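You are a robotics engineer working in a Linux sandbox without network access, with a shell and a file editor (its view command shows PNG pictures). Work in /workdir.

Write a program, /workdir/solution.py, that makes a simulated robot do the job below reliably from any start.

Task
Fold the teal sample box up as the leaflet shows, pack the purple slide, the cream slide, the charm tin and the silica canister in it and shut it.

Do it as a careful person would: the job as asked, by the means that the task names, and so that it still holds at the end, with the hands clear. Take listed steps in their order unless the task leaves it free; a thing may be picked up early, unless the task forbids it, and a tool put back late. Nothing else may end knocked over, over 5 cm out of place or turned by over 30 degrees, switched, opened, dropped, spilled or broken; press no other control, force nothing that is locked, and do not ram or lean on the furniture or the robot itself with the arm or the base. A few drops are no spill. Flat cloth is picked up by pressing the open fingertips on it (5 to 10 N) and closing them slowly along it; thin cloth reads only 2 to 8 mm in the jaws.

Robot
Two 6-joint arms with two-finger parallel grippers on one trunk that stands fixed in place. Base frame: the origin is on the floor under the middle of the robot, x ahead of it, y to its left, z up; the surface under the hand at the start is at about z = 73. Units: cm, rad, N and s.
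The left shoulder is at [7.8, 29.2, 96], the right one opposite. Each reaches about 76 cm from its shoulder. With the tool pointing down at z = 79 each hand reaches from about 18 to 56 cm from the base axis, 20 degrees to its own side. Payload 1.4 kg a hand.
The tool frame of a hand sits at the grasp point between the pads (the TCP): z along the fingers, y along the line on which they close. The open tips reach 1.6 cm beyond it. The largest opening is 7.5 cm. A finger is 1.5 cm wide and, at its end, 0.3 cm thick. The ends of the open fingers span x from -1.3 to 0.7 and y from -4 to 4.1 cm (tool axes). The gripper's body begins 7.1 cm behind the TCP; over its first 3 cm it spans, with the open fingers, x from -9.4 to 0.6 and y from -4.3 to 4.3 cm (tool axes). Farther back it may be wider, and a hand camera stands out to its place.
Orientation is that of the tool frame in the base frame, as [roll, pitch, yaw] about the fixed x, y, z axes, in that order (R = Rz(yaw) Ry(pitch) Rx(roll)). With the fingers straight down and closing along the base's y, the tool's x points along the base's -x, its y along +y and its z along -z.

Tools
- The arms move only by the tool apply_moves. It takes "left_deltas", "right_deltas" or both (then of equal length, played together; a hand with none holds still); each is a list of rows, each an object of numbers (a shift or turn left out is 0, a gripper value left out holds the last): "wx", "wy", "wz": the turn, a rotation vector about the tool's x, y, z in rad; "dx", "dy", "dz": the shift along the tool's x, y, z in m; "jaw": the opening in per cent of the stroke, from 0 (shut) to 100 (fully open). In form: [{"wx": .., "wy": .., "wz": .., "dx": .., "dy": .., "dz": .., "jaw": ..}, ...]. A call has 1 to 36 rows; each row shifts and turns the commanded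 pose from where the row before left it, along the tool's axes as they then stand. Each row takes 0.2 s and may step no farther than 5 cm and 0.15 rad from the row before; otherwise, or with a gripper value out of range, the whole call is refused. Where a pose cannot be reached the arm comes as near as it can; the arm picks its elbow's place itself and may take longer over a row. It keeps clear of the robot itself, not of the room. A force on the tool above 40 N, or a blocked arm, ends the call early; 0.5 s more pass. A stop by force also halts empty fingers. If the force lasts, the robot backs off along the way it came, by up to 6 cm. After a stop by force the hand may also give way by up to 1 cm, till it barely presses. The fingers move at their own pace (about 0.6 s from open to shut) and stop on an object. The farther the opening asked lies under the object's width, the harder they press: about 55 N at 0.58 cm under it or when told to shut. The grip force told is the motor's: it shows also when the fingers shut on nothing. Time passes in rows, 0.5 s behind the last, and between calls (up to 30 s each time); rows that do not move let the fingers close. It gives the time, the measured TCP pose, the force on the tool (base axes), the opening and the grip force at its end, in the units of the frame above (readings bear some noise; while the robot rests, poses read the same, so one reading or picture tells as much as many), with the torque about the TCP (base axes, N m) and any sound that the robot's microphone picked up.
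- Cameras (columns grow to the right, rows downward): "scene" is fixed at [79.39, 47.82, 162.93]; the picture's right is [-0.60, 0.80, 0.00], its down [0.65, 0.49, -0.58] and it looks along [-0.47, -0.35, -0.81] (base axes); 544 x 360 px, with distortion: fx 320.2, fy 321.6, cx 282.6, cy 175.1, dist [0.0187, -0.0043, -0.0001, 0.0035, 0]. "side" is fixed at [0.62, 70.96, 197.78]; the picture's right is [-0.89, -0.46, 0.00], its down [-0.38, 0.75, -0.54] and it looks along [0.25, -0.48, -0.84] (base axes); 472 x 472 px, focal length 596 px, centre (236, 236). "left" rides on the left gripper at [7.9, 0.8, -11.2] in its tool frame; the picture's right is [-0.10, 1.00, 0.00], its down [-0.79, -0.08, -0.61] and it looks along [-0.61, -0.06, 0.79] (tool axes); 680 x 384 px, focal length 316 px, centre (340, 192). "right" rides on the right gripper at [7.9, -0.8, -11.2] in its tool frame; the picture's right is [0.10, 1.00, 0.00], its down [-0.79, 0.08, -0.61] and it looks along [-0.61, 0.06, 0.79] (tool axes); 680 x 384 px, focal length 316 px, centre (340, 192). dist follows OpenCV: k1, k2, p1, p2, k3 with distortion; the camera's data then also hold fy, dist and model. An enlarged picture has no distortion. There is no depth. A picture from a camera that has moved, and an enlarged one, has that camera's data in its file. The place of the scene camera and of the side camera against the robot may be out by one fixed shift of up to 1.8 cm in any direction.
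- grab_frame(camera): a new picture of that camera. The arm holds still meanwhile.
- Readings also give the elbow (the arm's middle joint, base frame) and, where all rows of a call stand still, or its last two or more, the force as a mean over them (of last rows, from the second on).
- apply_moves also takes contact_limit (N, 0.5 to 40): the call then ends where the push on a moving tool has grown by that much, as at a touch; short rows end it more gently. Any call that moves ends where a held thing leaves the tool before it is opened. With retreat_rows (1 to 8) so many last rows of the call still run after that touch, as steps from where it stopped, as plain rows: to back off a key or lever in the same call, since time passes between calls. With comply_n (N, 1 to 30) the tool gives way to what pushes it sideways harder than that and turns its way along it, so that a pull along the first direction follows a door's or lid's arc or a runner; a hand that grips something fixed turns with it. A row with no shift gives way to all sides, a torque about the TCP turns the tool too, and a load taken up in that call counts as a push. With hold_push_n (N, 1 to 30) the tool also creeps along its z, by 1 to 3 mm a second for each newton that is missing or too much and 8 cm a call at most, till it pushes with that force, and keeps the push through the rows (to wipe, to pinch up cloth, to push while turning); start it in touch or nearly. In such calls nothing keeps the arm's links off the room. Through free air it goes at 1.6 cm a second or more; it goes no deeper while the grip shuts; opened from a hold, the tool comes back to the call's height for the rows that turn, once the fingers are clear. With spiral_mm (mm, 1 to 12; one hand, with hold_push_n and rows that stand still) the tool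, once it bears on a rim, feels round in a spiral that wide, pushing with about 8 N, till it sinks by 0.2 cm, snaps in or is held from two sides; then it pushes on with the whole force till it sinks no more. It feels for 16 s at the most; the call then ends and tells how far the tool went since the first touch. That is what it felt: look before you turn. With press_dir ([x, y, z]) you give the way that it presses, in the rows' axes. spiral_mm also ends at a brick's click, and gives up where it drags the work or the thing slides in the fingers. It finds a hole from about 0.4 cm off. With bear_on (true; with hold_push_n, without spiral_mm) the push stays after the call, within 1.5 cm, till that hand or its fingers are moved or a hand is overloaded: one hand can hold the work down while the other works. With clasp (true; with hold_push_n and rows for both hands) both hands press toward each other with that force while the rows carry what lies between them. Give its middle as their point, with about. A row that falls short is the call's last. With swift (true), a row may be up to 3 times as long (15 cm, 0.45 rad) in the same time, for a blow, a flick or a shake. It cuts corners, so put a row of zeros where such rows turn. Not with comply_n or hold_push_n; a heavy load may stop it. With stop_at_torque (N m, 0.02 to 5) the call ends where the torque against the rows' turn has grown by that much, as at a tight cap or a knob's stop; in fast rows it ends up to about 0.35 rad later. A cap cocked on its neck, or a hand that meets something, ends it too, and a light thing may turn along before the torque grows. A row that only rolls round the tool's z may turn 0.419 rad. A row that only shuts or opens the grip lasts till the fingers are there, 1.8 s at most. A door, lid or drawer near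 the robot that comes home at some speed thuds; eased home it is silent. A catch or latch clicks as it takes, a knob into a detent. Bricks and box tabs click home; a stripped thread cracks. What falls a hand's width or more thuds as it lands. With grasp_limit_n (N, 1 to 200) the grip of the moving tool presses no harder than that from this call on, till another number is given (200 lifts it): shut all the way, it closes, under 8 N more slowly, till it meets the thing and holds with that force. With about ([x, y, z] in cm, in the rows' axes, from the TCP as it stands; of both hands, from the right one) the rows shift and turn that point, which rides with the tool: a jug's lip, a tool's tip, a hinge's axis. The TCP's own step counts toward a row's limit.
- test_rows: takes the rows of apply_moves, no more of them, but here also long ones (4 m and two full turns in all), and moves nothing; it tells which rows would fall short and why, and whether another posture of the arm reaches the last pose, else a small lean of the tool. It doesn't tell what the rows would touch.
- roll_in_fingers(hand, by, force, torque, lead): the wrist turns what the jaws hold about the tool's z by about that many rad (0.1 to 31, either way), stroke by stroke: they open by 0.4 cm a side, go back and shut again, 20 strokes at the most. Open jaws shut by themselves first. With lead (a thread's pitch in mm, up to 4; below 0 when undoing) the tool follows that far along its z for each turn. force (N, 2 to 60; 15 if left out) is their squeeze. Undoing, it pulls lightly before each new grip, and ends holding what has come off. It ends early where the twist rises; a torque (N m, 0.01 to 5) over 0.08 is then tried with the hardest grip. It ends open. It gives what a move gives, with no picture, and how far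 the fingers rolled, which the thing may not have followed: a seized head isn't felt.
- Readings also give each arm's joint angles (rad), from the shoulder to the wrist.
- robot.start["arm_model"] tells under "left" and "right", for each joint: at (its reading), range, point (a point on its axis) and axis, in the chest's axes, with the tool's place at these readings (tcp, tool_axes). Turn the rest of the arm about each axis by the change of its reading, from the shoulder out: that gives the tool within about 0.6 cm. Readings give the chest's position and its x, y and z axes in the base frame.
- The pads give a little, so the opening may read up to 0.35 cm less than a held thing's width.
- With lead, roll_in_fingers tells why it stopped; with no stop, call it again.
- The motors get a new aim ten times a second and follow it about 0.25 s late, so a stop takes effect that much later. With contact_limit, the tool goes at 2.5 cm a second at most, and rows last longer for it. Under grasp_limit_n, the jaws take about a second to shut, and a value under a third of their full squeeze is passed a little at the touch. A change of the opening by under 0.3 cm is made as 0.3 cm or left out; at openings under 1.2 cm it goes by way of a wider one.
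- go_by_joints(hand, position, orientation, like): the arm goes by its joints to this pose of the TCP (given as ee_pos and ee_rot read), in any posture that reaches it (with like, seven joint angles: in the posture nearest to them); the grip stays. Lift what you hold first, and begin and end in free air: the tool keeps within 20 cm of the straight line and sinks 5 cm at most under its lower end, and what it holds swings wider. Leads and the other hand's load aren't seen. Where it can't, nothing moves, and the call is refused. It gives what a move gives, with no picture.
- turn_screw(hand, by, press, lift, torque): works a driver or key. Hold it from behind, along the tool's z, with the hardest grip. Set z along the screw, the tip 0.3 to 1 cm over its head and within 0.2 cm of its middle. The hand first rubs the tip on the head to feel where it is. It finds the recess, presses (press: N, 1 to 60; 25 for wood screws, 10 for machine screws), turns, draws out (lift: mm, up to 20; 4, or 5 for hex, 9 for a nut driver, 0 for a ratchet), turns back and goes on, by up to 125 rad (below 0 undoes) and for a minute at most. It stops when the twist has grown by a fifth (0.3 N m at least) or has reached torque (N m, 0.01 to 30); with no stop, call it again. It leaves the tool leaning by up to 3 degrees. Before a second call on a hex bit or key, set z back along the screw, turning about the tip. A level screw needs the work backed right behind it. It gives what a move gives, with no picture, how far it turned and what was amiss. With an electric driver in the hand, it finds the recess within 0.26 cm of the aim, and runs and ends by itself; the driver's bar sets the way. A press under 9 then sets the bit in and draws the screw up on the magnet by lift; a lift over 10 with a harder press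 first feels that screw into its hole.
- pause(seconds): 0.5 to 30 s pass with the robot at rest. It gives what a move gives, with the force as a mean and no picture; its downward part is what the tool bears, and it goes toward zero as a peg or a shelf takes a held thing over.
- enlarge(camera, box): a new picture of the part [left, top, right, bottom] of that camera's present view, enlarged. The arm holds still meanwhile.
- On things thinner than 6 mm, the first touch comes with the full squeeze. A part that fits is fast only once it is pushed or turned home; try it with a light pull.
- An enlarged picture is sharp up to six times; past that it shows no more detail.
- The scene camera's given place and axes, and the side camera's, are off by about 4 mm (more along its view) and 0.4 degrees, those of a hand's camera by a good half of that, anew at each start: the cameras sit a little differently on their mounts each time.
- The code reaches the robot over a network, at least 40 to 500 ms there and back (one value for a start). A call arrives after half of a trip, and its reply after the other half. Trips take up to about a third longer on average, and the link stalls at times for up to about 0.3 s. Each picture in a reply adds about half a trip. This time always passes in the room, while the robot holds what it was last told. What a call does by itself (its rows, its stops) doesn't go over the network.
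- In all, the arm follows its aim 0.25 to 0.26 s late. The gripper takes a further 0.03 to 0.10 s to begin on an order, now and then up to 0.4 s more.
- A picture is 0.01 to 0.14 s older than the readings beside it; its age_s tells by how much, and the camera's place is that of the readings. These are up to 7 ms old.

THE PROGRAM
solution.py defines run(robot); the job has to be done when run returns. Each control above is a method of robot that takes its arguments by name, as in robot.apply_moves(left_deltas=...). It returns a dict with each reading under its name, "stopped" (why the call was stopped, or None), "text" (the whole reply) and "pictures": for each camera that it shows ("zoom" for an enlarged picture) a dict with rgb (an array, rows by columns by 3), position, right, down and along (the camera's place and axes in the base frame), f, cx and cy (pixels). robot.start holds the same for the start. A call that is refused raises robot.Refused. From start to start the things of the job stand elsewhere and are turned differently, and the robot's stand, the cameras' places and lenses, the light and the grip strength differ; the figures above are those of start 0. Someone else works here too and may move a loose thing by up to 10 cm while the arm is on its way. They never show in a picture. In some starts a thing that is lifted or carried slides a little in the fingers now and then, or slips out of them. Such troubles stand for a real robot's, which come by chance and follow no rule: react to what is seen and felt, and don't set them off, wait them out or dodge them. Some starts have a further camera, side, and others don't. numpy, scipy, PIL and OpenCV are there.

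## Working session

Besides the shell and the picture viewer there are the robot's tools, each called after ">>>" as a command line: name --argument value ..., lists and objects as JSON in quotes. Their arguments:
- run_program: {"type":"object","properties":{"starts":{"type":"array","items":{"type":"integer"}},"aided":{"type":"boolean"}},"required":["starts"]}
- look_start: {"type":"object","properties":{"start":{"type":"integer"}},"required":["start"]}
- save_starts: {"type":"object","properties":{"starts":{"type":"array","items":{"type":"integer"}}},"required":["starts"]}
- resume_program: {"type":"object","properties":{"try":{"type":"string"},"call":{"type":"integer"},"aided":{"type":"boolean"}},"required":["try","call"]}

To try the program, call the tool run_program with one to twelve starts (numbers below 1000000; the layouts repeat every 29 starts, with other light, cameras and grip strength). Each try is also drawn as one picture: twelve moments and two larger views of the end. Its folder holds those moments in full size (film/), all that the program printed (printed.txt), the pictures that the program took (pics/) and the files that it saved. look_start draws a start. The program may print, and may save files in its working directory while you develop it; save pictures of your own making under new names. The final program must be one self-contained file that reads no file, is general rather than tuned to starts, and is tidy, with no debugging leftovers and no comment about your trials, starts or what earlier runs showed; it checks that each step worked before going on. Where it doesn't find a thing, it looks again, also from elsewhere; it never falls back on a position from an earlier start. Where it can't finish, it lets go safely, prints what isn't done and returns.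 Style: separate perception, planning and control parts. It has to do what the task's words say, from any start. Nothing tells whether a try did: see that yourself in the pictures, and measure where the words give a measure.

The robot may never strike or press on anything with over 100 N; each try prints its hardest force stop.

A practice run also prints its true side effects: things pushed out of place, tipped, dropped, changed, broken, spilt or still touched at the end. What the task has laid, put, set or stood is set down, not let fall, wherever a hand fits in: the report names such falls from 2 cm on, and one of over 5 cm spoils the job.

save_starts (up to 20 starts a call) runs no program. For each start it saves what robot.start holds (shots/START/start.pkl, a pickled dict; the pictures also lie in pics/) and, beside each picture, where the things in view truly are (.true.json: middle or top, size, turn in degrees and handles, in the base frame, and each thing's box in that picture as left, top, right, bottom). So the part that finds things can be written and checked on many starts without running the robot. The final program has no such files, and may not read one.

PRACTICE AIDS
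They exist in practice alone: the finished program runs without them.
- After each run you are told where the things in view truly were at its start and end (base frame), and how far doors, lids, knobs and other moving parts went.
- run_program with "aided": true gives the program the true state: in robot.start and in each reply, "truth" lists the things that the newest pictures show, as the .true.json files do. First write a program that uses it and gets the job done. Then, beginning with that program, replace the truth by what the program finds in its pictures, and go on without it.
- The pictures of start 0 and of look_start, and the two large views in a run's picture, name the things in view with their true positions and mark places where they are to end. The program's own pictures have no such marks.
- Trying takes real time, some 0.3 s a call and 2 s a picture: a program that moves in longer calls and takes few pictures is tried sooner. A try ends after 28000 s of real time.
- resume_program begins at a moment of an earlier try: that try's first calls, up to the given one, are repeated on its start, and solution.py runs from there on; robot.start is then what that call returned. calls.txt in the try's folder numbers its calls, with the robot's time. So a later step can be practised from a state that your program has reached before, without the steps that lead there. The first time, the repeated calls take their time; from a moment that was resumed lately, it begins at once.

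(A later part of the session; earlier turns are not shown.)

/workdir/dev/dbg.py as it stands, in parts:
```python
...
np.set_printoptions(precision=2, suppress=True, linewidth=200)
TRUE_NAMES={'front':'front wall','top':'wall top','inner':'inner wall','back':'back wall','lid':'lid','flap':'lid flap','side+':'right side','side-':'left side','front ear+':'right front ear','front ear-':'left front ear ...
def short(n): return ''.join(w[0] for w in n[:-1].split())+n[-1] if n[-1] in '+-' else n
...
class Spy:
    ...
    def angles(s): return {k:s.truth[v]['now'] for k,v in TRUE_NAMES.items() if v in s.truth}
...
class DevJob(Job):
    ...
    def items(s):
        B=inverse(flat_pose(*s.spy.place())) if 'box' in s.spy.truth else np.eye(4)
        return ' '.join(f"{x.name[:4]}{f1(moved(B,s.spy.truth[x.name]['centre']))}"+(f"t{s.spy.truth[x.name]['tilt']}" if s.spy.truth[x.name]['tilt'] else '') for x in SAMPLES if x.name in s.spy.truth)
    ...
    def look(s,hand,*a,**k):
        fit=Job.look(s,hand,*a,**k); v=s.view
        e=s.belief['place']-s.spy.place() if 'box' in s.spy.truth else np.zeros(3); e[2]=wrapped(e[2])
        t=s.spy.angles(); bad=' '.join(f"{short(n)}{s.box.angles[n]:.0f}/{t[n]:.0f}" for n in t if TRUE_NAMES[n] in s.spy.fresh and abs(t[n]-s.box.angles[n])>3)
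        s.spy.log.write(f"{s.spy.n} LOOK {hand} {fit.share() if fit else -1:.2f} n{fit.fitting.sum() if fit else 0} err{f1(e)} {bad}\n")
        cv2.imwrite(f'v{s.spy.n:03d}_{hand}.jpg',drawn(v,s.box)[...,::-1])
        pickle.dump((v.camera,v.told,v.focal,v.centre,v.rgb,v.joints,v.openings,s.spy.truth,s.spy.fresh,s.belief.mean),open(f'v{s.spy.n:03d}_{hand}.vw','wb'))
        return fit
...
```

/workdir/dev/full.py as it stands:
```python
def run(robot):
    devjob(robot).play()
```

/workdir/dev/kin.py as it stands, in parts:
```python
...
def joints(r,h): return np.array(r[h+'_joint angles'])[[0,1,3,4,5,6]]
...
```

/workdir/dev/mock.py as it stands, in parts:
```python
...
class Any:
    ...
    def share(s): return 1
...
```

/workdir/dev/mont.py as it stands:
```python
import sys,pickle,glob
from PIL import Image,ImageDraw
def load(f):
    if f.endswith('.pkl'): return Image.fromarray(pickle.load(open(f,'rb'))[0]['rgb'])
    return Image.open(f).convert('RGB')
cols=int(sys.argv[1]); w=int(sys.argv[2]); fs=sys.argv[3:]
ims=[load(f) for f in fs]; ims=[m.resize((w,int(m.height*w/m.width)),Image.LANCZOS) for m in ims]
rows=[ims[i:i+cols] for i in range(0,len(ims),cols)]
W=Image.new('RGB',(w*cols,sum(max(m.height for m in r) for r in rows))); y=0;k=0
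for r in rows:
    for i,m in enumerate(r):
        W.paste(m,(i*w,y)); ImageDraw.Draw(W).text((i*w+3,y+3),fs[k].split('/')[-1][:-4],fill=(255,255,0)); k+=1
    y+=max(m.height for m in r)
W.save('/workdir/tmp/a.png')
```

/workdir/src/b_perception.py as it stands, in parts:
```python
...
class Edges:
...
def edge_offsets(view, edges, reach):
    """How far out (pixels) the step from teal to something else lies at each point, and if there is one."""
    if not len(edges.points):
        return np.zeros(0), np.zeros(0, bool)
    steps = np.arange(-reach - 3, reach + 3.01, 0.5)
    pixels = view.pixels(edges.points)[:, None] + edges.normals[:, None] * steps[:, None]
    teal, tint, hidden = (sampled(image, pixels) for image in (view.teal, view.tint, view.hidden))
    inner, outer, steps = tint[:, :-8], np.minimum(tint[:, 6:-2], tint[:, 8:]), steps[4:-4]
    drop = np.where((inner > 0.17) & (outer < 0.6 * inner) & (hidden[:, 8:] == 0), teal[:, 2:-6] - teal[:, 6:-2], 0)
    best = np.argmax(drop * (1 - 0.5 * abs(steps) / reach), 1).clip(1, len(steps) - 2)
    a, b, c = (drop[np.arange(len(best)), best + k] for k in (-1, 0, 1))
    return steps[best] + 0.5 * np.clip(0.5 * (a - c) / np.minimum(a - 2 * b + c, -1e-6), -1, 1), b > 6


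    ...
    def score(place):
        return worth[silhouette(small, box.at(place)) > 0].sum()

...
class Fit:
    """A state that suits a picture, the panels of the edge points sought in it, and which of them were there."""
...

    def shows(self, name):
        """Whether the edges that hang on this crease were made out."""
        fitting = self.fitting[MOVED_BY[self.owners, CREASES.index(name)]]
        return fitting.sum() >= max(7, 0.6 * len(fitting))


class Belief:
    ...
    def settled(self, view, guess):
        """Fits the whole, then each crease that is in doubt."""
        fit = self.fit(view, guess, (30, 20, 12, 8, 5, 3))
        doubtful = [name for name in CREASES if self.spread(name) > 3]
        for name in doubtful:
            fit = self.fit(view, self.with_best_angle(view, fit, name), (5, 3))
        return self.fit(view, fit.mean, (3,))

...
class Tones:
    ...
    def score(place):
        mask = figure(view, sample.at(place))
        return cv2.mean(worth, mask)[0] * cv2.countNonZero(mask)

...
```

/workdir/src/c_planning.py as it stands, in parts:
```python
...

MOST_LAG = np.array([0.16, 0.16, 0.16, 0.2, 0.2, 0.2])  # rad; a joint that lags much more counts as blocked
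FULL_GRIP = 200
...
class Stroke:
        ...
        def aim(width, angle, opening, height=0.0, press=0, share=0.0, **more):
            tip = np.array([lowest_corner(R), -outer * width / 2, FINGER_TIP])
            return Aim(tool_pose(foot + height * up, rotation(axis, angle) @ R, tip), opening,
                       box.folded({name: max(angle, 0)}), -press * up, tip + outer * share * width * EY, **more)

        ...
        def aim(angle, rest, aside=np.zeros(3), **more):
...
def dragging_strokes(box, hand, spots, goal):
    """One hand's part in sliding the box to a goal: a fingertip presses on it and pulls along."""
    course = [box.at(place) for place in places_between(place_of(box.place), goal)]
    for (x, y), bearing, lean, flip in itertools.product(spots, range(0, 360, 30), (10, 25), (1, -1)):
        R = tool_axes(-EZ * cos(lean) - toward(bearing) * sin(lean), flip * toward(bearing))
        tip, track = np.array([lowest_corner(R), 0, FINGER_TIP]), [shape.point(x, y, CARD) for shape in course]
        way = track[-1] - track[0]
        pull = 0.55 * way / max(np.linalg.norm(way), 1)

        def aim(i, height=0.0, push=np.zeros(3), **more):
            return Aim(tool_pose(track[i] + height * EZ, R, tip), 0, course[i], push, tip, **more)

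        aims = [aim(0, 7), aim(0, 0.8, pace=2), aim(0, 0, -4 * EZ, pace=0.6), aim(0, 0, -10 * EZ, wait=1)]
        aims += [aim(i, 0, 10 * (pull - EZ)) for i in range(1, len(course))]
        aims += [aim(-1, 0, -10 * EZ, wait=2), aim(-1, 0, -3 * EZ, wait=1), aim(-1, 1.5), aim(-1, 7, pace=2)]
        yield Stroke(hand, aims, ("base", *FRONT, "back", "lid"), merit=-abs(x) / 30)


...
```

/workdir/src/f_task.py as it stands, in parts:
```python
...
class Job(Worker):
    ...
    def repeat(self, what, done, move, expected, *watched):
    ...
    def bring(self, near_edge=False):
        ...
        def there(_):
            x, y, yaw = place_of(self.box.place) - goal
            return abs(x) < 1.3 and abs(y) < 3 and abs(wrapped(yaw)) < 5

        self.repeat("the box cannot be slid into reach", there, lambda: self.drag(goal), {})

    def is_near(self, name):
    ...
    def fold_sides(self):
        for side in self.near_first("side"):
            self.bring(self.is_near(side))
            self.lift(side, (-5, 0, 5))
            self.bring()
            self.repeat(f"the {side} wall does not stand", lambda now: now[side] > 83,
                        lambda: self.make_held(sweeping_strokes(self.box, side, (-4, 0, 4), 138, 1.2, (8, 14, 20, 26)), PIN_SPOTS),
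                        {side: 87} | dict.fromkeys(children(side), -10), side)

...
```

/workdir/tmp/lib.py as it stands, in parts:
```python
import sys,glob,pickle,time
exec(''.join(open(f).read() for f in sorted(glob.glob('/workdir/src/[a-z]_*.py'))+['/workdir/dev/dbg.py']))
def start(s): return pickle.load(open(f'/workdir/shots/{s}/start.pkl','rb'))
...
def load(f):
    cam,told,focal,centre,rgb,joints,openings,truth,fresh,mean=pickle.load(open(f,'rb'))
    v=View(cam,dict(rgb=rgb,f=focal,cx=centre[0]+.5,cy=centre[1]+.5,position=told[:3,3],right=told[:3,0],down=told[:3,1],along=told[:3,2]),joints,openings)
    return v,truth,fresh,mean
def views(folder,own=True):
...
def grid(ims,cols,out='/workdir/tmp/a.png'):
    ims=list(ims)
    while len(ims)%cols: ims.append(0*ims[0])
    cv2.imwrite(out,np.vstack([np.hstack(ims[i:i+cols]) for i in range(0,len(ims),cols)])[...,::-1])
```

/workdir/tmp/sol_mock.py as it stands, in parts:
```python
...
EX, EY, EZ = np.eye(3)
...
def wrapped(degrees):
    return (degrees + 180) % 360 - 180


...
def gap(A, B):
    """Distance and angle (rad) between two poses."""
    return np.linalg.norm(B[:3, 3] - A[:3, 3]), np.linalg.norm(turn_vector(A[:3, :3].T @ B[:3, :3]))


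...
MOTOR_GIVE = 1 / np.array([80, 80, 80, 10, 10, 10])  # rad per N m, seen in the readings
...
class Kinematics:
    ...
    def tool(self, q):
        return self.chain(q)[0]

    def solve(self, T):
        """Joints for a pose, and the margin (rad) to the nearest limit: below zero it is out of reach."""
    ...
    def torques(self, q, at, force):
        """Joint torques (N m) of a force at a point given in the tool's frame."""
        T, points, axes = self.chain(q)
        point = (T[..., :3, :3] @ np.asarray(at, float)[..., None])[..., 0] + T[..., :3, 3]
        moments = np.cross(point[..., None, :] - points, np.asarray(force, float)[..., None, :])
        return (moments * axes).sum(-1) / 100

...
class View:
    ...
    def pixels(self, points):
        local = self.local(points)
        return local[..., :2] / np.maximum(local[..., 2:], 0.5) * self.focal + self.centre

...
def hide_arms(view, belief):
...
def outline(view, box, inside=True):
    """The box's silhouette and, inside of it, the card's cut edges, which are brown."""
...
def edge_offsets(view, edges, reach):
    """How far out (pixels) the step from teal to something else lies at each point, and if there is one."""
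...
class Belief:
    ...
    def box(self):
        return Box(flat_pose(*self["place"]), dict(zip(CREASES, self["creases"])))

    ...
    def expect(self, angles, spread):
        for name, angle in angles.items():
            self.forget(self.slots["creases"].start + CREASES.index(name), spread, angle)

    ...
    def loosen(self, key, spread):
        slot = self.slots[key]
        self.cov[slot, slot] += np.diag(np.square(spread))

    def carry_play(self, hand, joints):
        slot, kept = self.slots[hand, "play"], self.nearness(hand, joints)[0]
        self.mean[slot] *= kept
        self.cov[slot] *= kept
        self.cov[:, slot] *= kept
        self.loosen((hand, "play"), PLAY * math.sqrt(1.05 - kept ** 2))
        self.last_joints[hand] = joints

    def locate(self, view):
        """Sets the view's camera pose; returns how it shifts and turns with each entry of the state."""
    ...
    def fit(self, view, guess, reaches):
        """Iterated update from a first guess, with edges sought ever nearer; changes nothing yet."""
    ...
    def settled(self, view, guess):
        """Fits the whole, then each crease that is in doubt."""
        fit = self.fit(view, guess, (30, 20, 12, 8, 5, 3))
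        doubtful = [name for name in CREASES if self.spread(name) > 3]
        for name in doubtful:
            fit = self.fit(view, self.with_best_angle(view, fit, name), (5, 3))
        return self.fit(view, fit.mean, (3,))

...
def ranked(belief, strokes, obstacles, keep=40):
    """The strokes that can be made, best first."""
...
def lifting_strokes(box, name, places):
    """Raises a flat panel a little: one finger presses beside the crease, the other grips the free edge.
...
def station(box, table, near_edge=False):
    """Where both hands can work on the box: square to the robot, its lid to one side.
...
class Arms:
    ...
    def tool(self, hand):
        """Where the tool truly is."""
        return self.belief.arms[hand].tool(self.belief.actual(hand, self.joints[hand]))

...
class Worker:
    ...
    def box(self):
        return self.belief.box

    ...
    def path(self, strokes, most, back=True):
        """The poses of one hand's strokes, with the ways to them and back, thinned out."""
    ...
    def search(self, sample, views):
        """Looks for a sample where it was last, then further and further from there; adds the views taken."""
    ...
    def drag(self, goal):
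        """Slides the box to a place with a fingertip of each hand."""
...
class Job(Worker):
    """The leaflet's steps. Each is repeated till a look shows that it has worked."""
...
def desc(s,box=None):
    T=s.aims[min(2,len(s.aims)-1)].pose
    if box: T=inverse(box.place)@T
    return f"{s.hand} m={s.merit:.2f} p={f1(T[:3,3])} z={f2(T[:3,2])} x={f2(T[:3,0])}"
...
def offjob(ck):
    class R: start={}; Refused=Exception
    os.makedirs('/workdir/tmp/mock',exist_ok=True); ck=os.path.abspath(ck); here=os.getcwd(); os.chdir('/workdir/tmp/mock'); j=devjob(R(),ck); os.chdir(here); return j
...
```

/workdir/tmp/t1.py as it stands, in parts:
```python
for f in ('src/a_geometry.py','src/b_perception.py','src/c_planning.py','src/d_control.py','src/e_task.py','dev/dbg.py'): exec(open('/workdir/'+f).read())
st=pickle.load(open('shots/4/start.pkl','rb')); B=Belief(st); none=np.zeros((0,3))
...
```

```bash
cd /workdir && cat dev/lg.py; grep -v "^      " runs/084_start4/log.txt | grep -v " test " | awk '$1>=87 && $1<=200' | sed -E "s/apply_moves \[[^]]*\]//; s/None \[\]//" | grep -v "^[0-9]*  *\[" | cut -c1-200 | head -90
```

```text
import sys,re
# compact view of a run's log: lg.py RUN FIRST LAST
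import glob
d=sorted(glob.glob(f'/workdir/runs/{int(sys.argv[1]):03d}_*'))[0] if sys.argv[1].isdigit() else sys.argv[1]
a,b=int(sys.argv[2]),int(sys.argv[3]); n=0; out=[]
for l in open(d+'/log.txt'):
    m=re.match(r'(\d+) (\w+)',l)
    if m:
        n=int(m.group(1)); l=re.sub(r"apply_moves \['(l|r)\w+'(.*?)\] None \[\]",r'\1',l.strip())
        if a<=n<=b: out.append(l)
    elif a<=n<=b and out:
        if 'gap' in l:
            h=out[-1].split()[1][0]; p=[x.strip() for x in l.split('|') if x.strip()[0]==h]; out[-1]+=' '+(p[0][2:] if p else '')
        else: out[-1]+=' '+l.strip()
print('\n'.join(o[:230] for o in out))
87 LOOK right 0.90 n76 err[-1.0 0.1 1.0] 
87 ## SIGHT charm tin [26.9 -33.0 0.0] [27.0 -33.0 74.1 13.0 0.0]
87 CK 1
87 ## STEP the side walls
87 ## TRY the side+ cannot be raised ('side+',) 1
88 ## BEGIN right m=-0.00 p=[13.5 6.2 1.7] z=[-0.03 -0.00 -1.00] x=[-0.00 1.00 -0.00]
90 LOOK right 0.88 n58 err[-1.0 0.1 1.0] 
99 LOOK left 0.94 n229 err[-1.2 0.2 1.2] 
99 ## TRY the box cannot be slid into reach () 1
101 ## BEGIN left m=0.00 p=[0.9 -17.0 2.0] z=[0.17 -0.01 -0.98] x=[0.98 -0.04 0.17]
103 LOOK left 0.91 n63 err[-1.2 0.1 1.1] 
103 ## BEGIN right m=0.00 p=[0.9 22.0 2.0] z=[0.17 -0.01 -0.98] x=[0.98 -0.04 0.17]
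105 LOOK right 0.85 n69 err[-1.1 0.1 1.3] 
111 LOOK right 0.98 n130 err[-1.3 0.5 1.6] 
111 ## TRY the side+ wall does not stand ('side+',) 1
113 ## BEGIN right m=0.00 p=[0.0 17.5 1.8] z=[-0.00 -0.50 -0.87] x=[0.01 0.87 -0.50]
115 LOOK right 0.94 n164 err[-1.1 0.2 1.4] 
116 ## BEGIN left m=-0.17 p=[12.6 -1.2 2.6] z=[-0.17 -0.00 -0.98] x=[-0.00 -1.00 0.00]
118 LOOK left 0.88 n99 err[-1.2 0.2 1.4] 
133 LOOK left -1.00 n0 err[-1.6 0.2 2.4] s+87/83
137 LOOK right 0.90 n138 err[-1.0 0.2 1.5] 
137 ## TRY the side- cannot be raised ('side-',) 1
139 ## BEGIN left m=-0.11 p=[-13.5 -4.3 2.0] z=[0.03 0.26 -0.97] x=[-0.01 0.97 0.26]
141 LOOK left 0.98 n58 err[-0.9 0.2 1.5] 
143  stopped in row 20 (left hand): the arm was blocked (hand on something outside); the commanded pose is now the measured one [] [43.2 6.9 179.0] s+=83 s-=7 fe+=-8 be+=-8?
143 ## STOPPED stopped in row 20 (left hand): the arm was blocked (hand on something outside); the commanded pose is now the measured one
152 LOOK left 0.92 n139 err[-1.1 0.0 1.5] 
152 ## TRY the box cannot be slid into reach () 1
154 ## BEGIN left m=0.00 p=[0.9 -17.0 2.0] z=[0.17 0.00 -0.98] x=[0.98 0.01 0.17]
156 LOOK left 0.96 n53 err[-1.2 0.1 1.4] 
156 ## BEGIN right m=0.00 p=[0.9 22.0 2.0] z=[0.17 0.00 -0.98] x=[0.98 0.01 0.17]
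158 LOOK right 1.00 n62 err[-1.1 0.1 1.5] 
164 LOOK right 0.94 n147 err[-1.2 0.1 1.4] 
164 ## TRY the box cannot be slid into reach () 2
166 ## BEGIN left m=0.00 p=[0.8 -16.6 2.0] z=[0.15 0.09 -0.98] x=[0.86 0.49 0.17]
168 LOOK left 0.86 n67 err[-1.2 0.1 1.4] 
168 ## BEGIN right m=0.00 p=[0.9 22.0 2.0] z=[0.17 -0.00 -0.98] x=[0.98 -0.01 0.17]
170 LOOK right 0.97 n63 err[-1.2 0.1 1.5] 
176 LOOK right 0.83 n161 err[-1.1 0.2 1.5] 
176 ## TRY the side- wall does not stand ('side-',) 1
178 ## BEGIN right m=0.00 p=[-3.5 11.3 1.8] z=[-0.43 -0.25 -0.87] x=[0.75 0.44 -0.50]
180 LOOK right 0.88 n118 err[-1.1 0.2 1.5] 
181 ## BEGIN left m=-1.40 p=[-12.6 -4.5 1.7] z=[-0.00 0.50 -0.87] x=[-0.00 -0.87 -0.50]
183 LOOK left 0.99 n149 err[-1.0 0.1 1.4] 
198 LOOK left 0.87 n167 err[-0.8 0.1 1.6] 
198 CK 2
198 ## STEP the ears
198 ## TRY the box cannot be slid into reach () 1
```

```bash
cd /workdir && python3 dev/lg.py 84 103 111 | cut -c1-150; grep -A1 -E "^(10[6-7]|159|160|171|172) apply" runs/084_start4/log.txt | cut -c1-170; python3 dev/lg.py 84 119 137 | cut -c1-170;  python3 dev/lg.py 84 141 146 | cut -c1-170
```

```text
103 LOOK left 0.91 n63 err[-1.2 0.1 1.1] 103 ## BEGIN right m=0.00 p=[0.9 22.0 2.0] z=[0.17 -0.01 -0.98] x=[0.98 -0.04 0.17]
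104 r [40.5 5.8 -179.0] s+=13? gap 0.4 1d F[-0.7 -0.3 0.8] w0.0
105 LOOK right 0.85 n69 err[-1.1 0.1 1.3]
106 l [42.9 6.9 179.0] s+=13? gap 0.4 1d F[1.1 0.7 -1.2] w0.0
107 l [42.9 6.9 179.0] s+=13? gap 0.4 1d F[3.7 -1.3 -0.7] w0.0
108 l [42.9 6.9 179.0] s+=13 gap 0.1 0d F[2.3 -0.4 1.1] w7.46
109 test []
110 r [42.9 6.9 179.0] s+=13 gap 0.5 1d F[3.1 1.8 -0.4] w7.46
111 LOOK right 0.98 n130 err[-1.3 0.5 1.6] 111 ## TRY the side+ wall does not stand ('side+',) 1
106 apply_moves ['left_deltas', 'right_deltas'] None [] [42.9 6.9 179.0] s+=13?
      l gap 0.4 1d F[1.1 0.7 -1.2] w0.0 | r gap 0.6 1d F[-1.7 0.2 -1.8] w0.0
107 apply_moves ['left_deltas', 'right_deltas'] None [] [42.9 6.9 179.0] s+=13?
      l gap 0.4 1d F[3.7 -1.3 -0.7] w0.0 | r gap 0.6 1d F[-1.7 0.4 -1.9] w0.0
--
159 apply_moves ['left_deltas', 'right_deltas'] None [] [40.2 7.0 179.0] s+=83? s-=7? fe+=-8 be+=-8?
      l gap 0.5 1d F[-0.4 -0.4 -1.3] w0.0 | r gap 0.3 1d F[0.2 -0.8 -1.7] w0.0
160 apply_moves ['left_deltas', 'right_deltas'] None [] [40.2 7.0 179.0] s+=83? s-=7? fe+=-8 be+=-8?
      l gap 0.4 1d F[-1.4 -0.5 -1.5] w0.0 | r gap 0.3 1d F[-1.3 -0.4 -1.2] w0.0
--
171 apply_moves ['left_deltas', 'right_deltas'] None [] [43.3 6.8 178.0] s+=83? s-=7? fe+=-8 be+=-8
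      l gap 0.7 1d F[-1.0 1.1 -1.2] w0.0 | r gap 0.5 1d F[1.6 1.2 -1.2] w0.0
172 apply_moves ['left_deltas', 'right_deltas'] None [] [43.3 6.8 178.0] s+=83? s-=7? fe+=-8 be+=-8
      l gap 0.6 1d F[0.8 -0.4 -1.3] w0.0 | r gap 0.5 1d F[-4.0 -1.7 -0.4] w0.0
119 l [43.3 6.9 179.0] t3 lid=3 s+=39 gap 2.6 5d F[-4.5 -0.3 -1.4] w7.5 feel push 1.4 lag 1.63 give 0.68
120 l [43.3 6.9 178.0] s+=64 gap 3.2 7d F[-3.8 1.4 1.2] w7.49 feel push 3.0 lag 0.97 give 0.76
121 l [43.3 6.9 178.0] s+=90 gap 2.7 6d F[-5.0 2.0 0.6] w7.49 feel push 4.3 lag -0.33 give 0.74
122 l [43.3 6.9 178.0] s+=106 gap 2.2 5d F[-4.1 1.4 0.8] w7.49 feel push 4.0 lag -0.36 give 0.64
123 l [43.3 6.9 178.0] s+=120 gap 1.5 3d F[-1.5 -1.4 2.2] w7.47 feel push 3.6 lag -0.22 give 0.48
124 l [43.3 6.9 178.0] s+=135 gap 1.1 2d F[-2.3 1.0 4.0] w7.46 feel push 3.2 lag -0.01 give 0.32
125 l [43.3 6.9 178.0] s+=135 fe+=-1 be+=-1 gap 1.1 2d F[-2.6 1.5 3.1] w7.47 feel push 3.2 lag 0.01 give 0.32
126 l [43.3 6.9 178.0] s+=92 fe+=-8 be+=-8 gap 0.3 0d F[1.3 -0.6 -0.6] w7.46
127 l [43.3 6.9 178.0] s+=83 fe+=-8 be+=-8 gap 0.3 0d F[0.7 1.2 -1.2] w7.46
128 l [43.3 6.9 178.0] s+=83 fe+=-8? be+=-8 gap 0.3 1d F[0.9 0.0 -0.8] w7.46
129 r [43.3 6.9 178.0] s+=83 fe+=-8 be+=-8 gap 0.5 0d F[0.1 -0.3 -1.0] w5.95
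130 r [43.3 6.9 178.0] s+=83 fe+=-8 be+=-8 gap 0.2 1d F[-0.9 0.4 -1.6] w7.46
131 test []
132 l [43.3 6.9 178.0] s+=83 fe+=-8 be+=-8 gap 0.2 0d F[-1.3 0.8 0.1] w7.46
133 LOOK left -1.00 n0 err[-1.6 0.2 2.4] s+87/83
134 l [43.3 6.9 178.0] s+=83 fe+=-8 be+=-8 gap 0.4 0d F[0.7 -0.5 -0.4] w7.46
135 test []
136 r [43.3 6.9 178.0] s+=83 fe+=-8 be+=-8 gap 0.4 0d F[-2.6 -0.6 -0.2] w7.46
137 LOOK right 0.90 n138 err[-1.0 0.2 1.5] 137 ## TRY the side- cannot be raised ('side-',) 1
141 LOOK left 0.98 n58 err[-0.9 0.2 1.5]
142 l [43.3 7.0 179.0] s+=83 fe+=-8 be+=-8? gap 12.6 17d F[-3.7 1.4 24.4] w7.46
143 apply_moves ['left_deltas', 'grasp_limit_n'] stopped in row 20 (left hand): the arm was blocked (hand on something outside); the commanded pose is now the measured on
144 r [43.5 7.0 178.0] s+=83 s-=7 fe+=-8 be+=-8? gap 0.0 0d F[-0.3 0.2 -0.2] w7.46
145 r [43.6 7.0 178.0] s+=83 s-=7 fe+=-8 be+=-8? gap 0.0 0d F[-0.2 0.2 -0.2] w7.46
146 l [43.5 6.9 178.0] s+=83 s-=7 fe+=-8 be+=-8? gap 0.3 1d F[2.4 -0.7 1.3] w3.07
```

```bash
cd /workdir && python3 - <<'EOF'
exec(open('/workdir/tmp/lib.py').read())
j=offjob('runs/084_start4/ck_2.pkl'); print(station(j.box,j.table),station(j.box,j.table,True),j.belief['place'])
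o=j.table.obstacles; m=abs(o[:,1]-7)<25; print(np.sort(o[m,0])[:10])
EOF
```

```text
[ 41.   7. 180.] [ 41.   7. 180.] [ 42.52   6.85 179.65]
[61.  61.  61.  61.  61.5 61.5 61.5 62.  62.  62. ]
```

```bash
cd /workdir && grep -E "^14[23]" runs/084_start4/calls.txt | cut -c1-400; python3 - <<'EOF'
exec(open('/workdir/tmp/lib.py').read())
j=offjob('runs/084_start4/ck_1.pkl'); j.belief.mean[0:3]=(42.3,7.1,180.5); j.belief.expect({'side+':85},1)
r=ranked(j.belief,lifting_strokes(j.box,'side-',(-5,0,5)),j.obstacles,12)
for s in r[:4]: print(desc(s,j.box))
s=r[0]; arm=j.belief.arms[s.hand]; q,m=arm.solve(np.array([a.pose for a in s.aims])); t=arm.torques(q,[a.at for a in s.aims],[a.push for a in s.aims])
for i in range(3,9): print(i,t[i]*MOTOR_GIVE,m[i],gap(arm.tool(q[i]),arm.tool(q[i]+t[i]*MOTOR_GIVE)))
EOF
python3 dev/mont.py 2 1360 runs/084_start4/v133_left.jpg runs/084_start4/v137_right.jpg
```

```text
142 330.4 s apply_moves
143 335.5 s apply_moves
left m=-0.14 p=[-13.5 -4.3 2.0] z=[0.03 0.26 -0.97] x=[-0.01 0.97 0.26]
left m=-0.31 p=[-13.5 -4.3 2.0] z=[0.03 0.26 -0.97] x=[-0.01 0.97 0.26]
left m=-0.34 p=[-13.5 -5.5 1.7] z=[0.03 0.47 -0.88] x=[0.02 -0.88 -0.47]
left m=-0.38 p=[-13.5 -5.5 1.7] z=[0.03 0.47 -0.88] x=[0.02 -0.88 -0.47]
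3 [ 0.    0.15  0.07 -0.01  0.2   0.01] 0.26777891103175033 (np.float64(12.486098783948924), np.float64(0.2967162205680635))
4 [ 0.    0.15  0.07 -0.    0.2   0.01] 0.2756053299475705 (np.float64(12.446398444573473), np.float64(0.2983621872893648))
5 [0.   0.15 0.07 0.02 0.2  0.03] 0.26888874665674667 (np.float64(12.393304942011397), np.float64(0.3085313309103599))
6 [0.   0.15 0.08 0.07 0.19 0.04] 0.2656919798390034 (np.float64(13.23648234509213), np.float64(0.3478252772175629))
7 [0.   0.15 0.08 0.18 0.16 0.05] 0.26386606389366185 (np.float64(15.360651326642365), np.float64(0.4359573670625905))
8 [0.   0.05 0.03 0.06 0.05 0.02] 0.2640967910839791 (np.float64(5.23831548550344), np.float64(0.14429524897537543))
```

View /workdir/tmp/a.png

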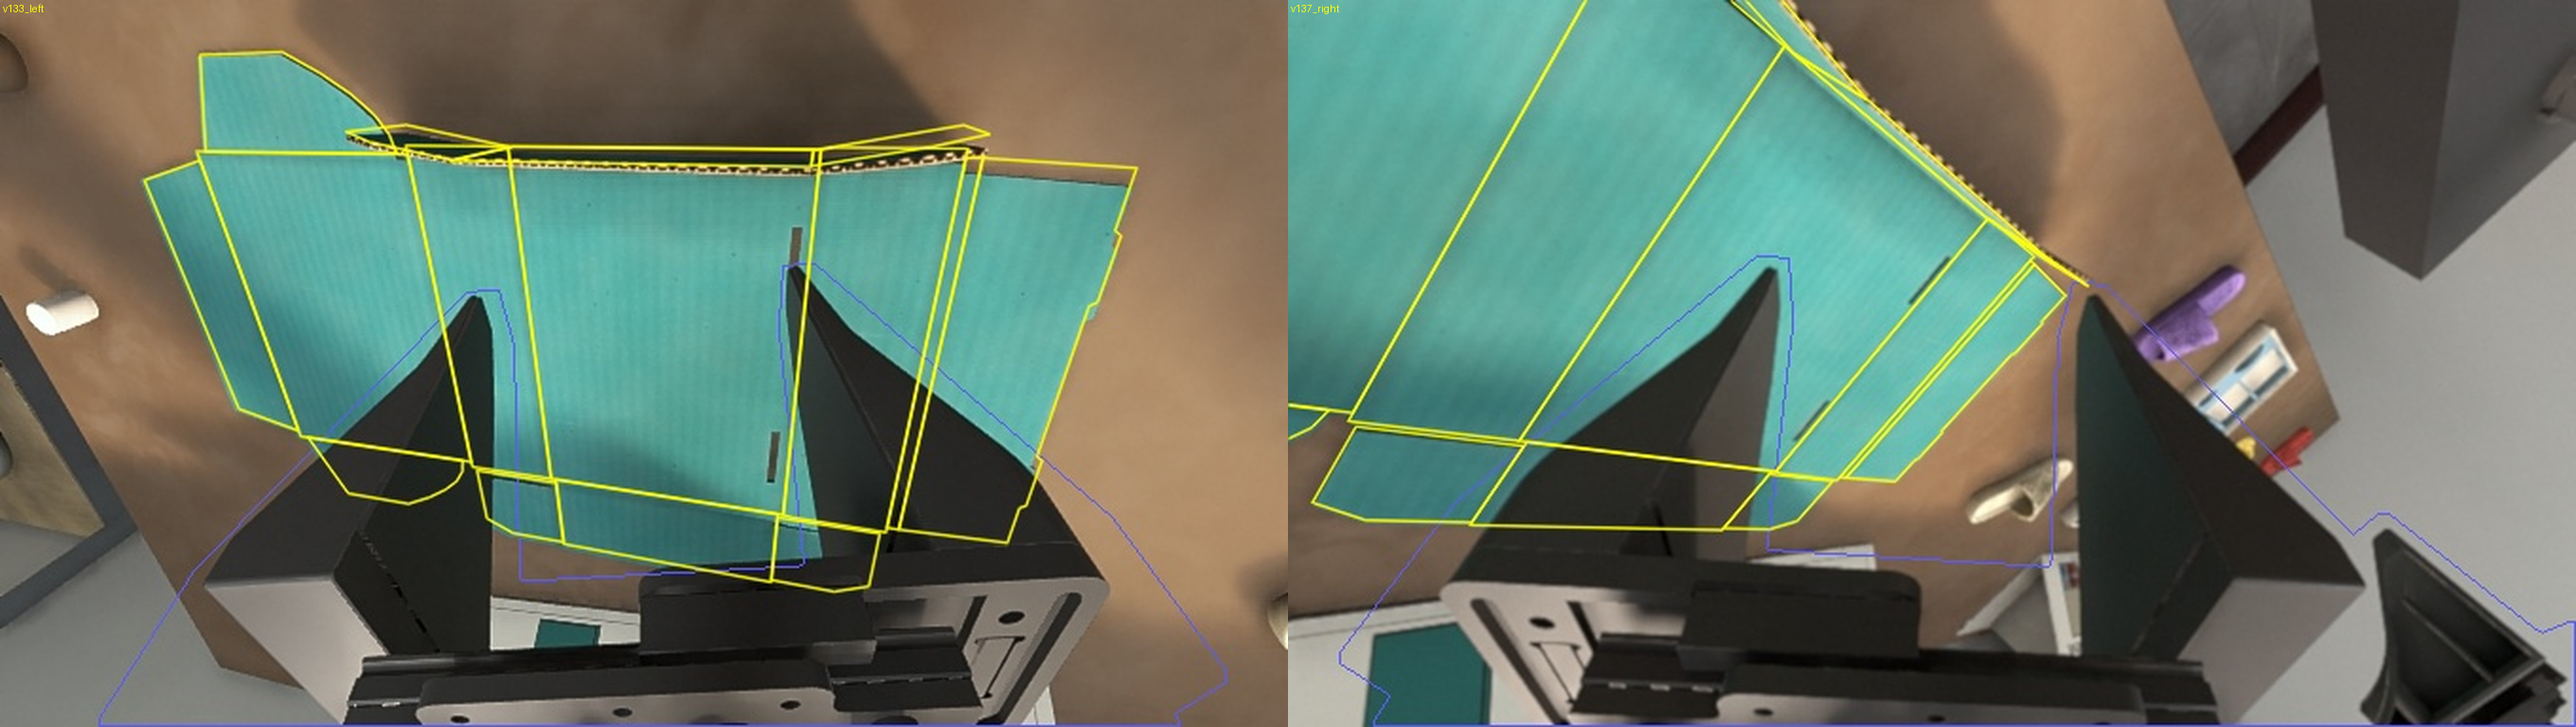

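```bash
cd /workdir && python3 - <<'EOF'
import re,glob
out=[]
for f in sorted(glob.glob('runs/*/log.txt')):
    for l in open(f):
        for m in re.finditer(r'gap ([\d.]+) (\d+)d F\[([^\]]*)\]',l): out.append((float(m.group(1)),int(m.group(2)),f[5:8],m.group(3)))
print(sorted(set(out),reverse=True)[:10]); print(sorted(set(out),key=lambda x:-x[1])[:14])
for f in sorted(glob.glob('runs/*/log.txt')):
    L=open(f).read().split('\n')
    for i,l in enumerate(L):
        if 'blocked' in l and 'apply' in l:
            prev=[x for x in L[max(0,i-4):i] if 'gap' in x]
            print(f[5:8],re.search(r'row \d+ \(\w+',l).group(0),re.search(r'blocked \([^)]*\)',l).group(0),re.findall(r'gap [\d.]+ \d+d',prev[-1]) if prev else '')
EOF
cat tmp/mockall.txt
```

```text
[(52.2, 114, '031', '-2.1 -5.4 -1.6'), (31.1, 32, '073', '-1.5 1.6 -0.8'), (31.1, 32, '061', '-1.5 1.6 -0.8'), (30.9, 46, '058', '-2.1 2.3 -1.7'), (30.9, 46, '057', '-2.1 2.3 -1.7'), (30.9, 4, '062', '4.5 1.0 -2.5'), (29.6, 3, '081', '2.7 0.1 0.3'), (29.6, 3, '077', '0.1 0.3 -0.7'), (29.6, 3, '076', '0.1 0.3 -0.7'), (29.5, 3, '075', '0.7 -0.1 0.0')]
[(52.2, 114, '031', '-2.1 -5.4 -1.6'), (25.3, 110, '059', '0.6 0.7 0.9'), (25.3, 110, '056', '0.6 0.7 0.9'), (25.3, 110, '060', '0.6 0.7 0.9'), (20.7, 94, '035', '-3.9 1.4 -0.7'), (14.9, 93, '072', '0.2 0.6 0.6'), (12.3, 88, '078', '-0.8 -0.4 -1.6'), (12.3, 88, '080', '-0.8 -0.4 -1.6'), (10.8, 87, '079', '-0.7 -0.7 1.8'), (20.2, 66, '050', '-2.3 0.0 -2.3'), (20.2, 66, '048', '-2.3 0.0 -2.3'), (20.2, 66, '049', '-2.3 0.0 -2.3'), (24.6, 65, '047', '1.5 0.1 -1.5'), (24.6, 65, '046', '1.5 0.1 -1.5')]
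023 row 28 (left blocked (hand on something outside) 
024 row 5 (left blocked (hand on something outside) ['gap 12.7 21d', 'gap 0.2 0d']
026 row 6 (left blocked (hand on something outside) ['gap 12.3 21d', 'gap 0.2 0d']
026 row 26 (right blocked (hand on something outside) ['gap 0.1 3d', 'gap 6.8 6d']Traceback (most recent call last):
  File "<stdin>", line 12, in <module>
AttributeError: 'NoneType' object has no attribute 'group'
```

```bash
cd /workdir && python3 - <<'EOF'
import re,glob
out=[]
for f in sorted(glob.glob('runs/*/log.txt')):
    for l in open(f):
        for m in re.finditer(r'gap ([\d.]+) (\d+)d F\[([^\]]*)\]',l):
            F=[float(x) for x in m.group(3).split()]
            if sum(x*x for x in F)>100: out.append((float(m.group(1)),int(m.group(2)),f[5:8],round(F[2])))
print(sorted(set(out),reverse=True)[:14]); print(sorted(set(out),key=lambda x:-x[1])[:18])
for f in sorted(glob.glob('runs/*/log.txt')):
    L=open(f).read().split('\n')
    for i,l in enumerate(L):
        if 'blocked' in l and 'apply' in l:
            prev=[x for x in L[max(0,i-4):i] if 'gap' in x]
            print(f[5:8],l[l.index('stopped'):][:75],re.findall(r'gap [\d.]+ \d+d',prev[-1]) if prev else '')
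EOF
```

```text
[(16.7, 28, '084', 25), (16.6, 28, '060', 24), (15.0, 24, '060', 26), (14.6, 23, '060', 24), (14.6, 23, '060', 23), (14.4, 24, '055', 34), (14.4, 24, '055', 33), (13.9, 21, '025', 22), (13.8, 21, '025', 22), (13.8, 21, '025', 21), (13.7, 21, '025', 23), (13.7, 21, '025', 22), (13.5, 22, '055', 31), (13.5, 19, '060', 24)]
[(16.6, 28, '060', 24), (16.7, 28, '084', 25), (15.0, 24, '060', 26), (14.4, 24, '055', 34), (14.4, 24, '055', 33), (14.6, 23, '060', 24), (14.6, 23, '060', 23), (13.5, 22, '055', 31), (13.4, 22, '060', 19), (11.1, 21, '060', 26), (10.7, 21, '060', 25), (10.8, 21, '060', 26), (11.0, 21, '060', 25), (13.8, 21, '025', 22), (13.8, 21, '025', 21), (13.9, 21, '025', 22), (12.7, 21, '024', 17), (10.9, 21, '060', 26)]
023 stopped in row 28 (left hand): the arm was blocked (hand on something outsi 
024 stopped in row 5 (left hand): the arm was blocked (hand on something outsid ['gap 12.7 21d', 'gap 0.2 0d']
026 stopped in row 6 (left hand): the arm was blocked (hand on something outsid ['gap 12.3 21d', 'gap 0.2 0d']
026 stopped in row 26 (right hand): the arm was blocked (hand on something outs ['gap 0.1 3d', 'gap 6.8 6d']
029 stopped in row 19 (right hand): the arm was blocked; the commanded pose is  ['gap 0.0 1d', 'gap 6.8 6d']
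052 stopped in row 5 (left hand): the arm was blocked; the commanded pose is no ['gap 7.3 5d', 'gap 0.0 0d']
054 stopped in row 36 (right hand): the arm was blocked (hand on something outs ['gap 0.3 1d', 'gap 5.6 5d']
055 stopped in row 2 (right hand): the arm was blocked (hand on something outsi ['gap 0.3 0d', 'gap 10.2 7d']
055 stopped in row 3 (right hand): the arm was blocked (hand on something outsi ['gap 0.0 0d', 'gap 14.4 24d']
055 stopped in row 1 (right hand): the arm was blocked (hand on something outsi ['gap 0.0 0d', 'gap 12.2 18d']
055 stopped in row 3 (right hand): the arm was blocked (hand on something outsi ['gap 0.0 0d', 'gap 14.4 24d']
060 stopped in row 8 (left hand): the arm was blocked (hand on something outsid ['gap 15.0 24d', 'gap 0.0 0d']
060 stopped in row 9 (left hand): the arm was blocked (hand on something outsid ['gap 11.8 18d', 'gap 0.0 0d']
060 stopped in row 19 (left hand): the arm was blocked (hand on something outsi ['gap 0.9 3d', 'gap 0.0 0d']
084 stopped in row 20 (left hand): the arm was blocked (hand on something outsi ['gap 12.6 17d', 'gap 0.4 0d']
```

```bash
cd /workdir && python3 - <<'EOF'
p='dev/dbg.py'; s=open(p).read()
s=s.replace("        fit=Job.look(s,hand,*a,**k); v=s.view\n","        pre=copy.deepcopy((s.belief.mean,s.belief.cov,s.belief.last_joints)); fit=Job.look(s,hand,*a,**k); v=s.view\n")
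s=s.replace("s.spy.truth,s.spy.fresh,s.belief.mean),open","s.spy.truth,s.spy.fresh,s.belief.mean,pre),open")
open(p,'w').write(s)
p='tmp/lib.py'; s=open(p).read()
s=s.replace("cam,told,focal,centre,rgb,joints,openings,truth,fresh,mean=pickle.load(open(f,'rb'))","cam,told,focal,centre,rgb,joints,openings,truth,fresh,mean,*pre=pickle.load(open(f,'rb'))").replace("    return v,truth,fresh,mean","    v.pre=pre[0] if pre else None\n    return v,truth,fresh,mean")
s+='''def replay(f):
    """belief before this view, and the view"""
    import os
    j=offjob(sorted(glob.glob(os.path.dirname(f)+'/ck_*.pkl') or ['/workdir/runs/084_start4/ck_0.pkl'])[0]); v,t,fr,mean=load(f); b=j.belief
    if v.pre: b.mean,b.cov,b.last_joints=v.pre
    else: b.mean=mean
    v.truth=t; v.true={k:t[n]['now'] for k,n in TRUE_NAMES.items() if n in t}; return b,v
def marked(v,box,k=2,reach=3):
    im=cv2.resize(v.rgb,None,fx=k,fy=k,interpolation=cv2.INTER_CUBIC); e=outline(v,box); o,f=edge_offsets(v,e,reach)
    for p,oo,ff in zip(v.pixels(e.points),o,f): cv2.circle(im,tuple(int(t) for t in (p+.5)*k),2,(0,255,0) if ff and abs(oo)<1.6 else (255,255,0) if ff else (255,0,0),-1)
    return im
'''
open(p,'w').write(s)
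EOF
cat > tmp/q3.py <<'EOF'
exec(open('/workdir/tmp/lib.py').read())
b,v=replay('/workdir/runs/084_start4/v133_left.vw')
b.loosen('place',(1,1,3)); b.expect({'side+':87},29); b.expect({'front ear+':-10,'back ear+':-10},8)
b.carry_play('left',v.joints['left']); b.locate(v); hide_arms(v,b)
ims=[marked(v,b.box,1)]
f=b.fit(v,b.mean,(30,20,12,8,5,3)); print(f.share(),f.mean[:3],{k:round(a) for k,a in f.box.angles.items() if abs(a)>1}); ims.append(marked(v,f.box,1))
f=b.settled(v,b.mean); print(f.share(),f.mean[:3],{k:round(a) for k,a in f.box.angles.items() if abs(a)>1}); ims.append(marked(v,f.box,1))
ims.append(np.dstack([np.clip(v.tint*500,0,255),np.clip(v.teal*5,0,255),0*v.tint]).astype(np.uint8))
grid(ims,2)
EOF
python3 tmp/q3.py; cat tmp/mockall.txt
```

```text
0.5225806451612903 [ 42.91   7.04 178.27] {'side+': 89, 'front ear+': -10}
0.8380952380952381 [ 42.12   7.1  179.57] {'side+': 84, 'back ear+': -7}
```

View /workdir/tmp/a.png

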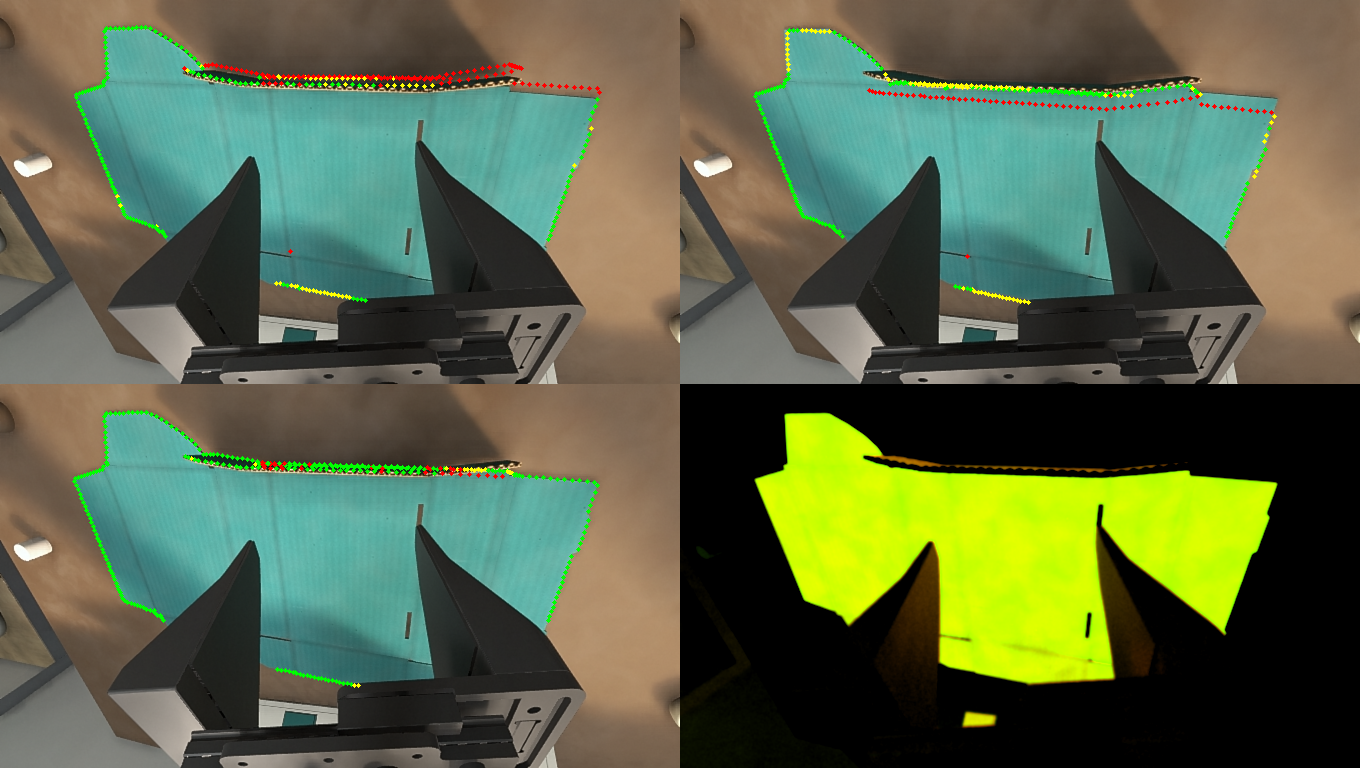

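```bash
cd /workdir && python3 - <<'EOF'
p='src/b_perception.py'; s=open(p).read()
s=s.replace("best = np.argmax(drop * (1 - 0.5 * abs(steps) / reach), 1)","best = np.argmax(np.cbrt(np.maximum(drop - 3, 0)) * (1 - 0.5 * abs(steps) / (reach + 1)), 1)")
s=s.replace('''    a, b, c = (drop[np.arange(len(best)), best + k] for k in (-1, 0, 1))
''','''    for _ in range(3):
        a, b, c = (drop[np.arange(len(best)), best + k] for k in (-1, 0, 1))
        best = (best + (c > b) - (a > b) * 1).clip(1, len(steps) - 2)
    a, b, c = (drop[np.arange(len(best)), best + k] for k in (-1, 0, 1))
''')
s=s.replace('''        fit = self.fit(view, guess, (30, 20, 12, 8, 5, 3))
''','''        fit = max((self.fit(view, guess, (30, 20, 12, 8, 8, 5, 3)[first:]) for first in (0, 2, 3)), key=Fit.score)
''')
s=s.replace('''    def shows(self, name):
        """Whether the edges''','''    def score(self):
        return (self.fitting - 0.4).sum()

    def shows(self, name):
        """Whether the edges''')
open(p,'w').write(s)
p='src/c_planning.py'; s=open(p).read()
s=s.replace("MOST_LAG = np.array([0.16, 0.16, 0.16, 0.2, 0.2, 0.2])","MOST_LAG = np.array([0.16, 0.16, 0.16, 0.19, 0.18, 0.18])")
s=s.replace("pull = 0.55 * way / max(np.linalg.norm(way), 1)","pull = 0.25 * way / max(np.linalg.norm(way), 2)")
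s=s.replace('''        aims = [aim(0, 7), aim(0, 0.8, pace=2), aim(0, 0, -4 * EZ, pace=0.6), aim(0, 0, -10 * EZ, wait=1)]
        aims += [aim(i, 0, 10 * (pull - EZ)) for i in range(1, len(course))]
        aims += [aim(-1, 0, -10 * EZ, wait=2), aim(-1, 0, -3 * EZ, wait=1), aim(-1, 1.5), aim(-1, 7, pace=2)]
''','''        aims = [aim(0, 7), aim(0, 0.8, pace=2), aim(0, 0, -7 * EZ, pace=0.7, wait=1)]
        aims += [aim(i, 0, 7 * (pull - EZ)) for i in range(1, len(course))]
        aims += [aim(-1, 0, 4 * (pull - EZ), wait=2), aim(-1, 0, -2 * EZ, wait=2), aim(-1, 1.5, pace=0.6), aim(-1, 7, pace=2)]
''')
open(p,'w').write(s)
p='src/f_task.py'; s=open(p).read()
s=s.replace('''            return abs(x) < 1.3 and abs(y) < 3 and abs(wrapped(yaw)) < 5

        self.repeat("the box cannot be slid into reach", there, lambda: self.drag(goal), {})
''','''            return abs(x) < 1.5 and abs(y) < 3 and abs(wrapped(yaw)) < 5

        with contextlib.suppress(Unfinished):
            self.repeat("the box cannot be slid into reach", there, lambda: self.drag(goal), {})
''')
s=s.replace("lambda now: now[side] > 83,","lambda now: now[side] > 86,").replace("138, 1.2, (8, 14, 20, 26))","139, 1.2, (10, 18, 25, 31))")
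open(p,'w').write(s)
EOF
python3 tmp/q3.py; ./mk.sh dev/full.py; cat tmp/mockall.txt; ls tmp/m_*.txt | wc -l
```

```text
0.48220064724919093 [ 42.89   7.04 178.28] {'side+': 89, 'front ear+': -10}
0.8322784810126582 [ 42.12   7.1  179.57] {'side+': 84, 'front ear+': 1, 'back ear+': -7}
19
```

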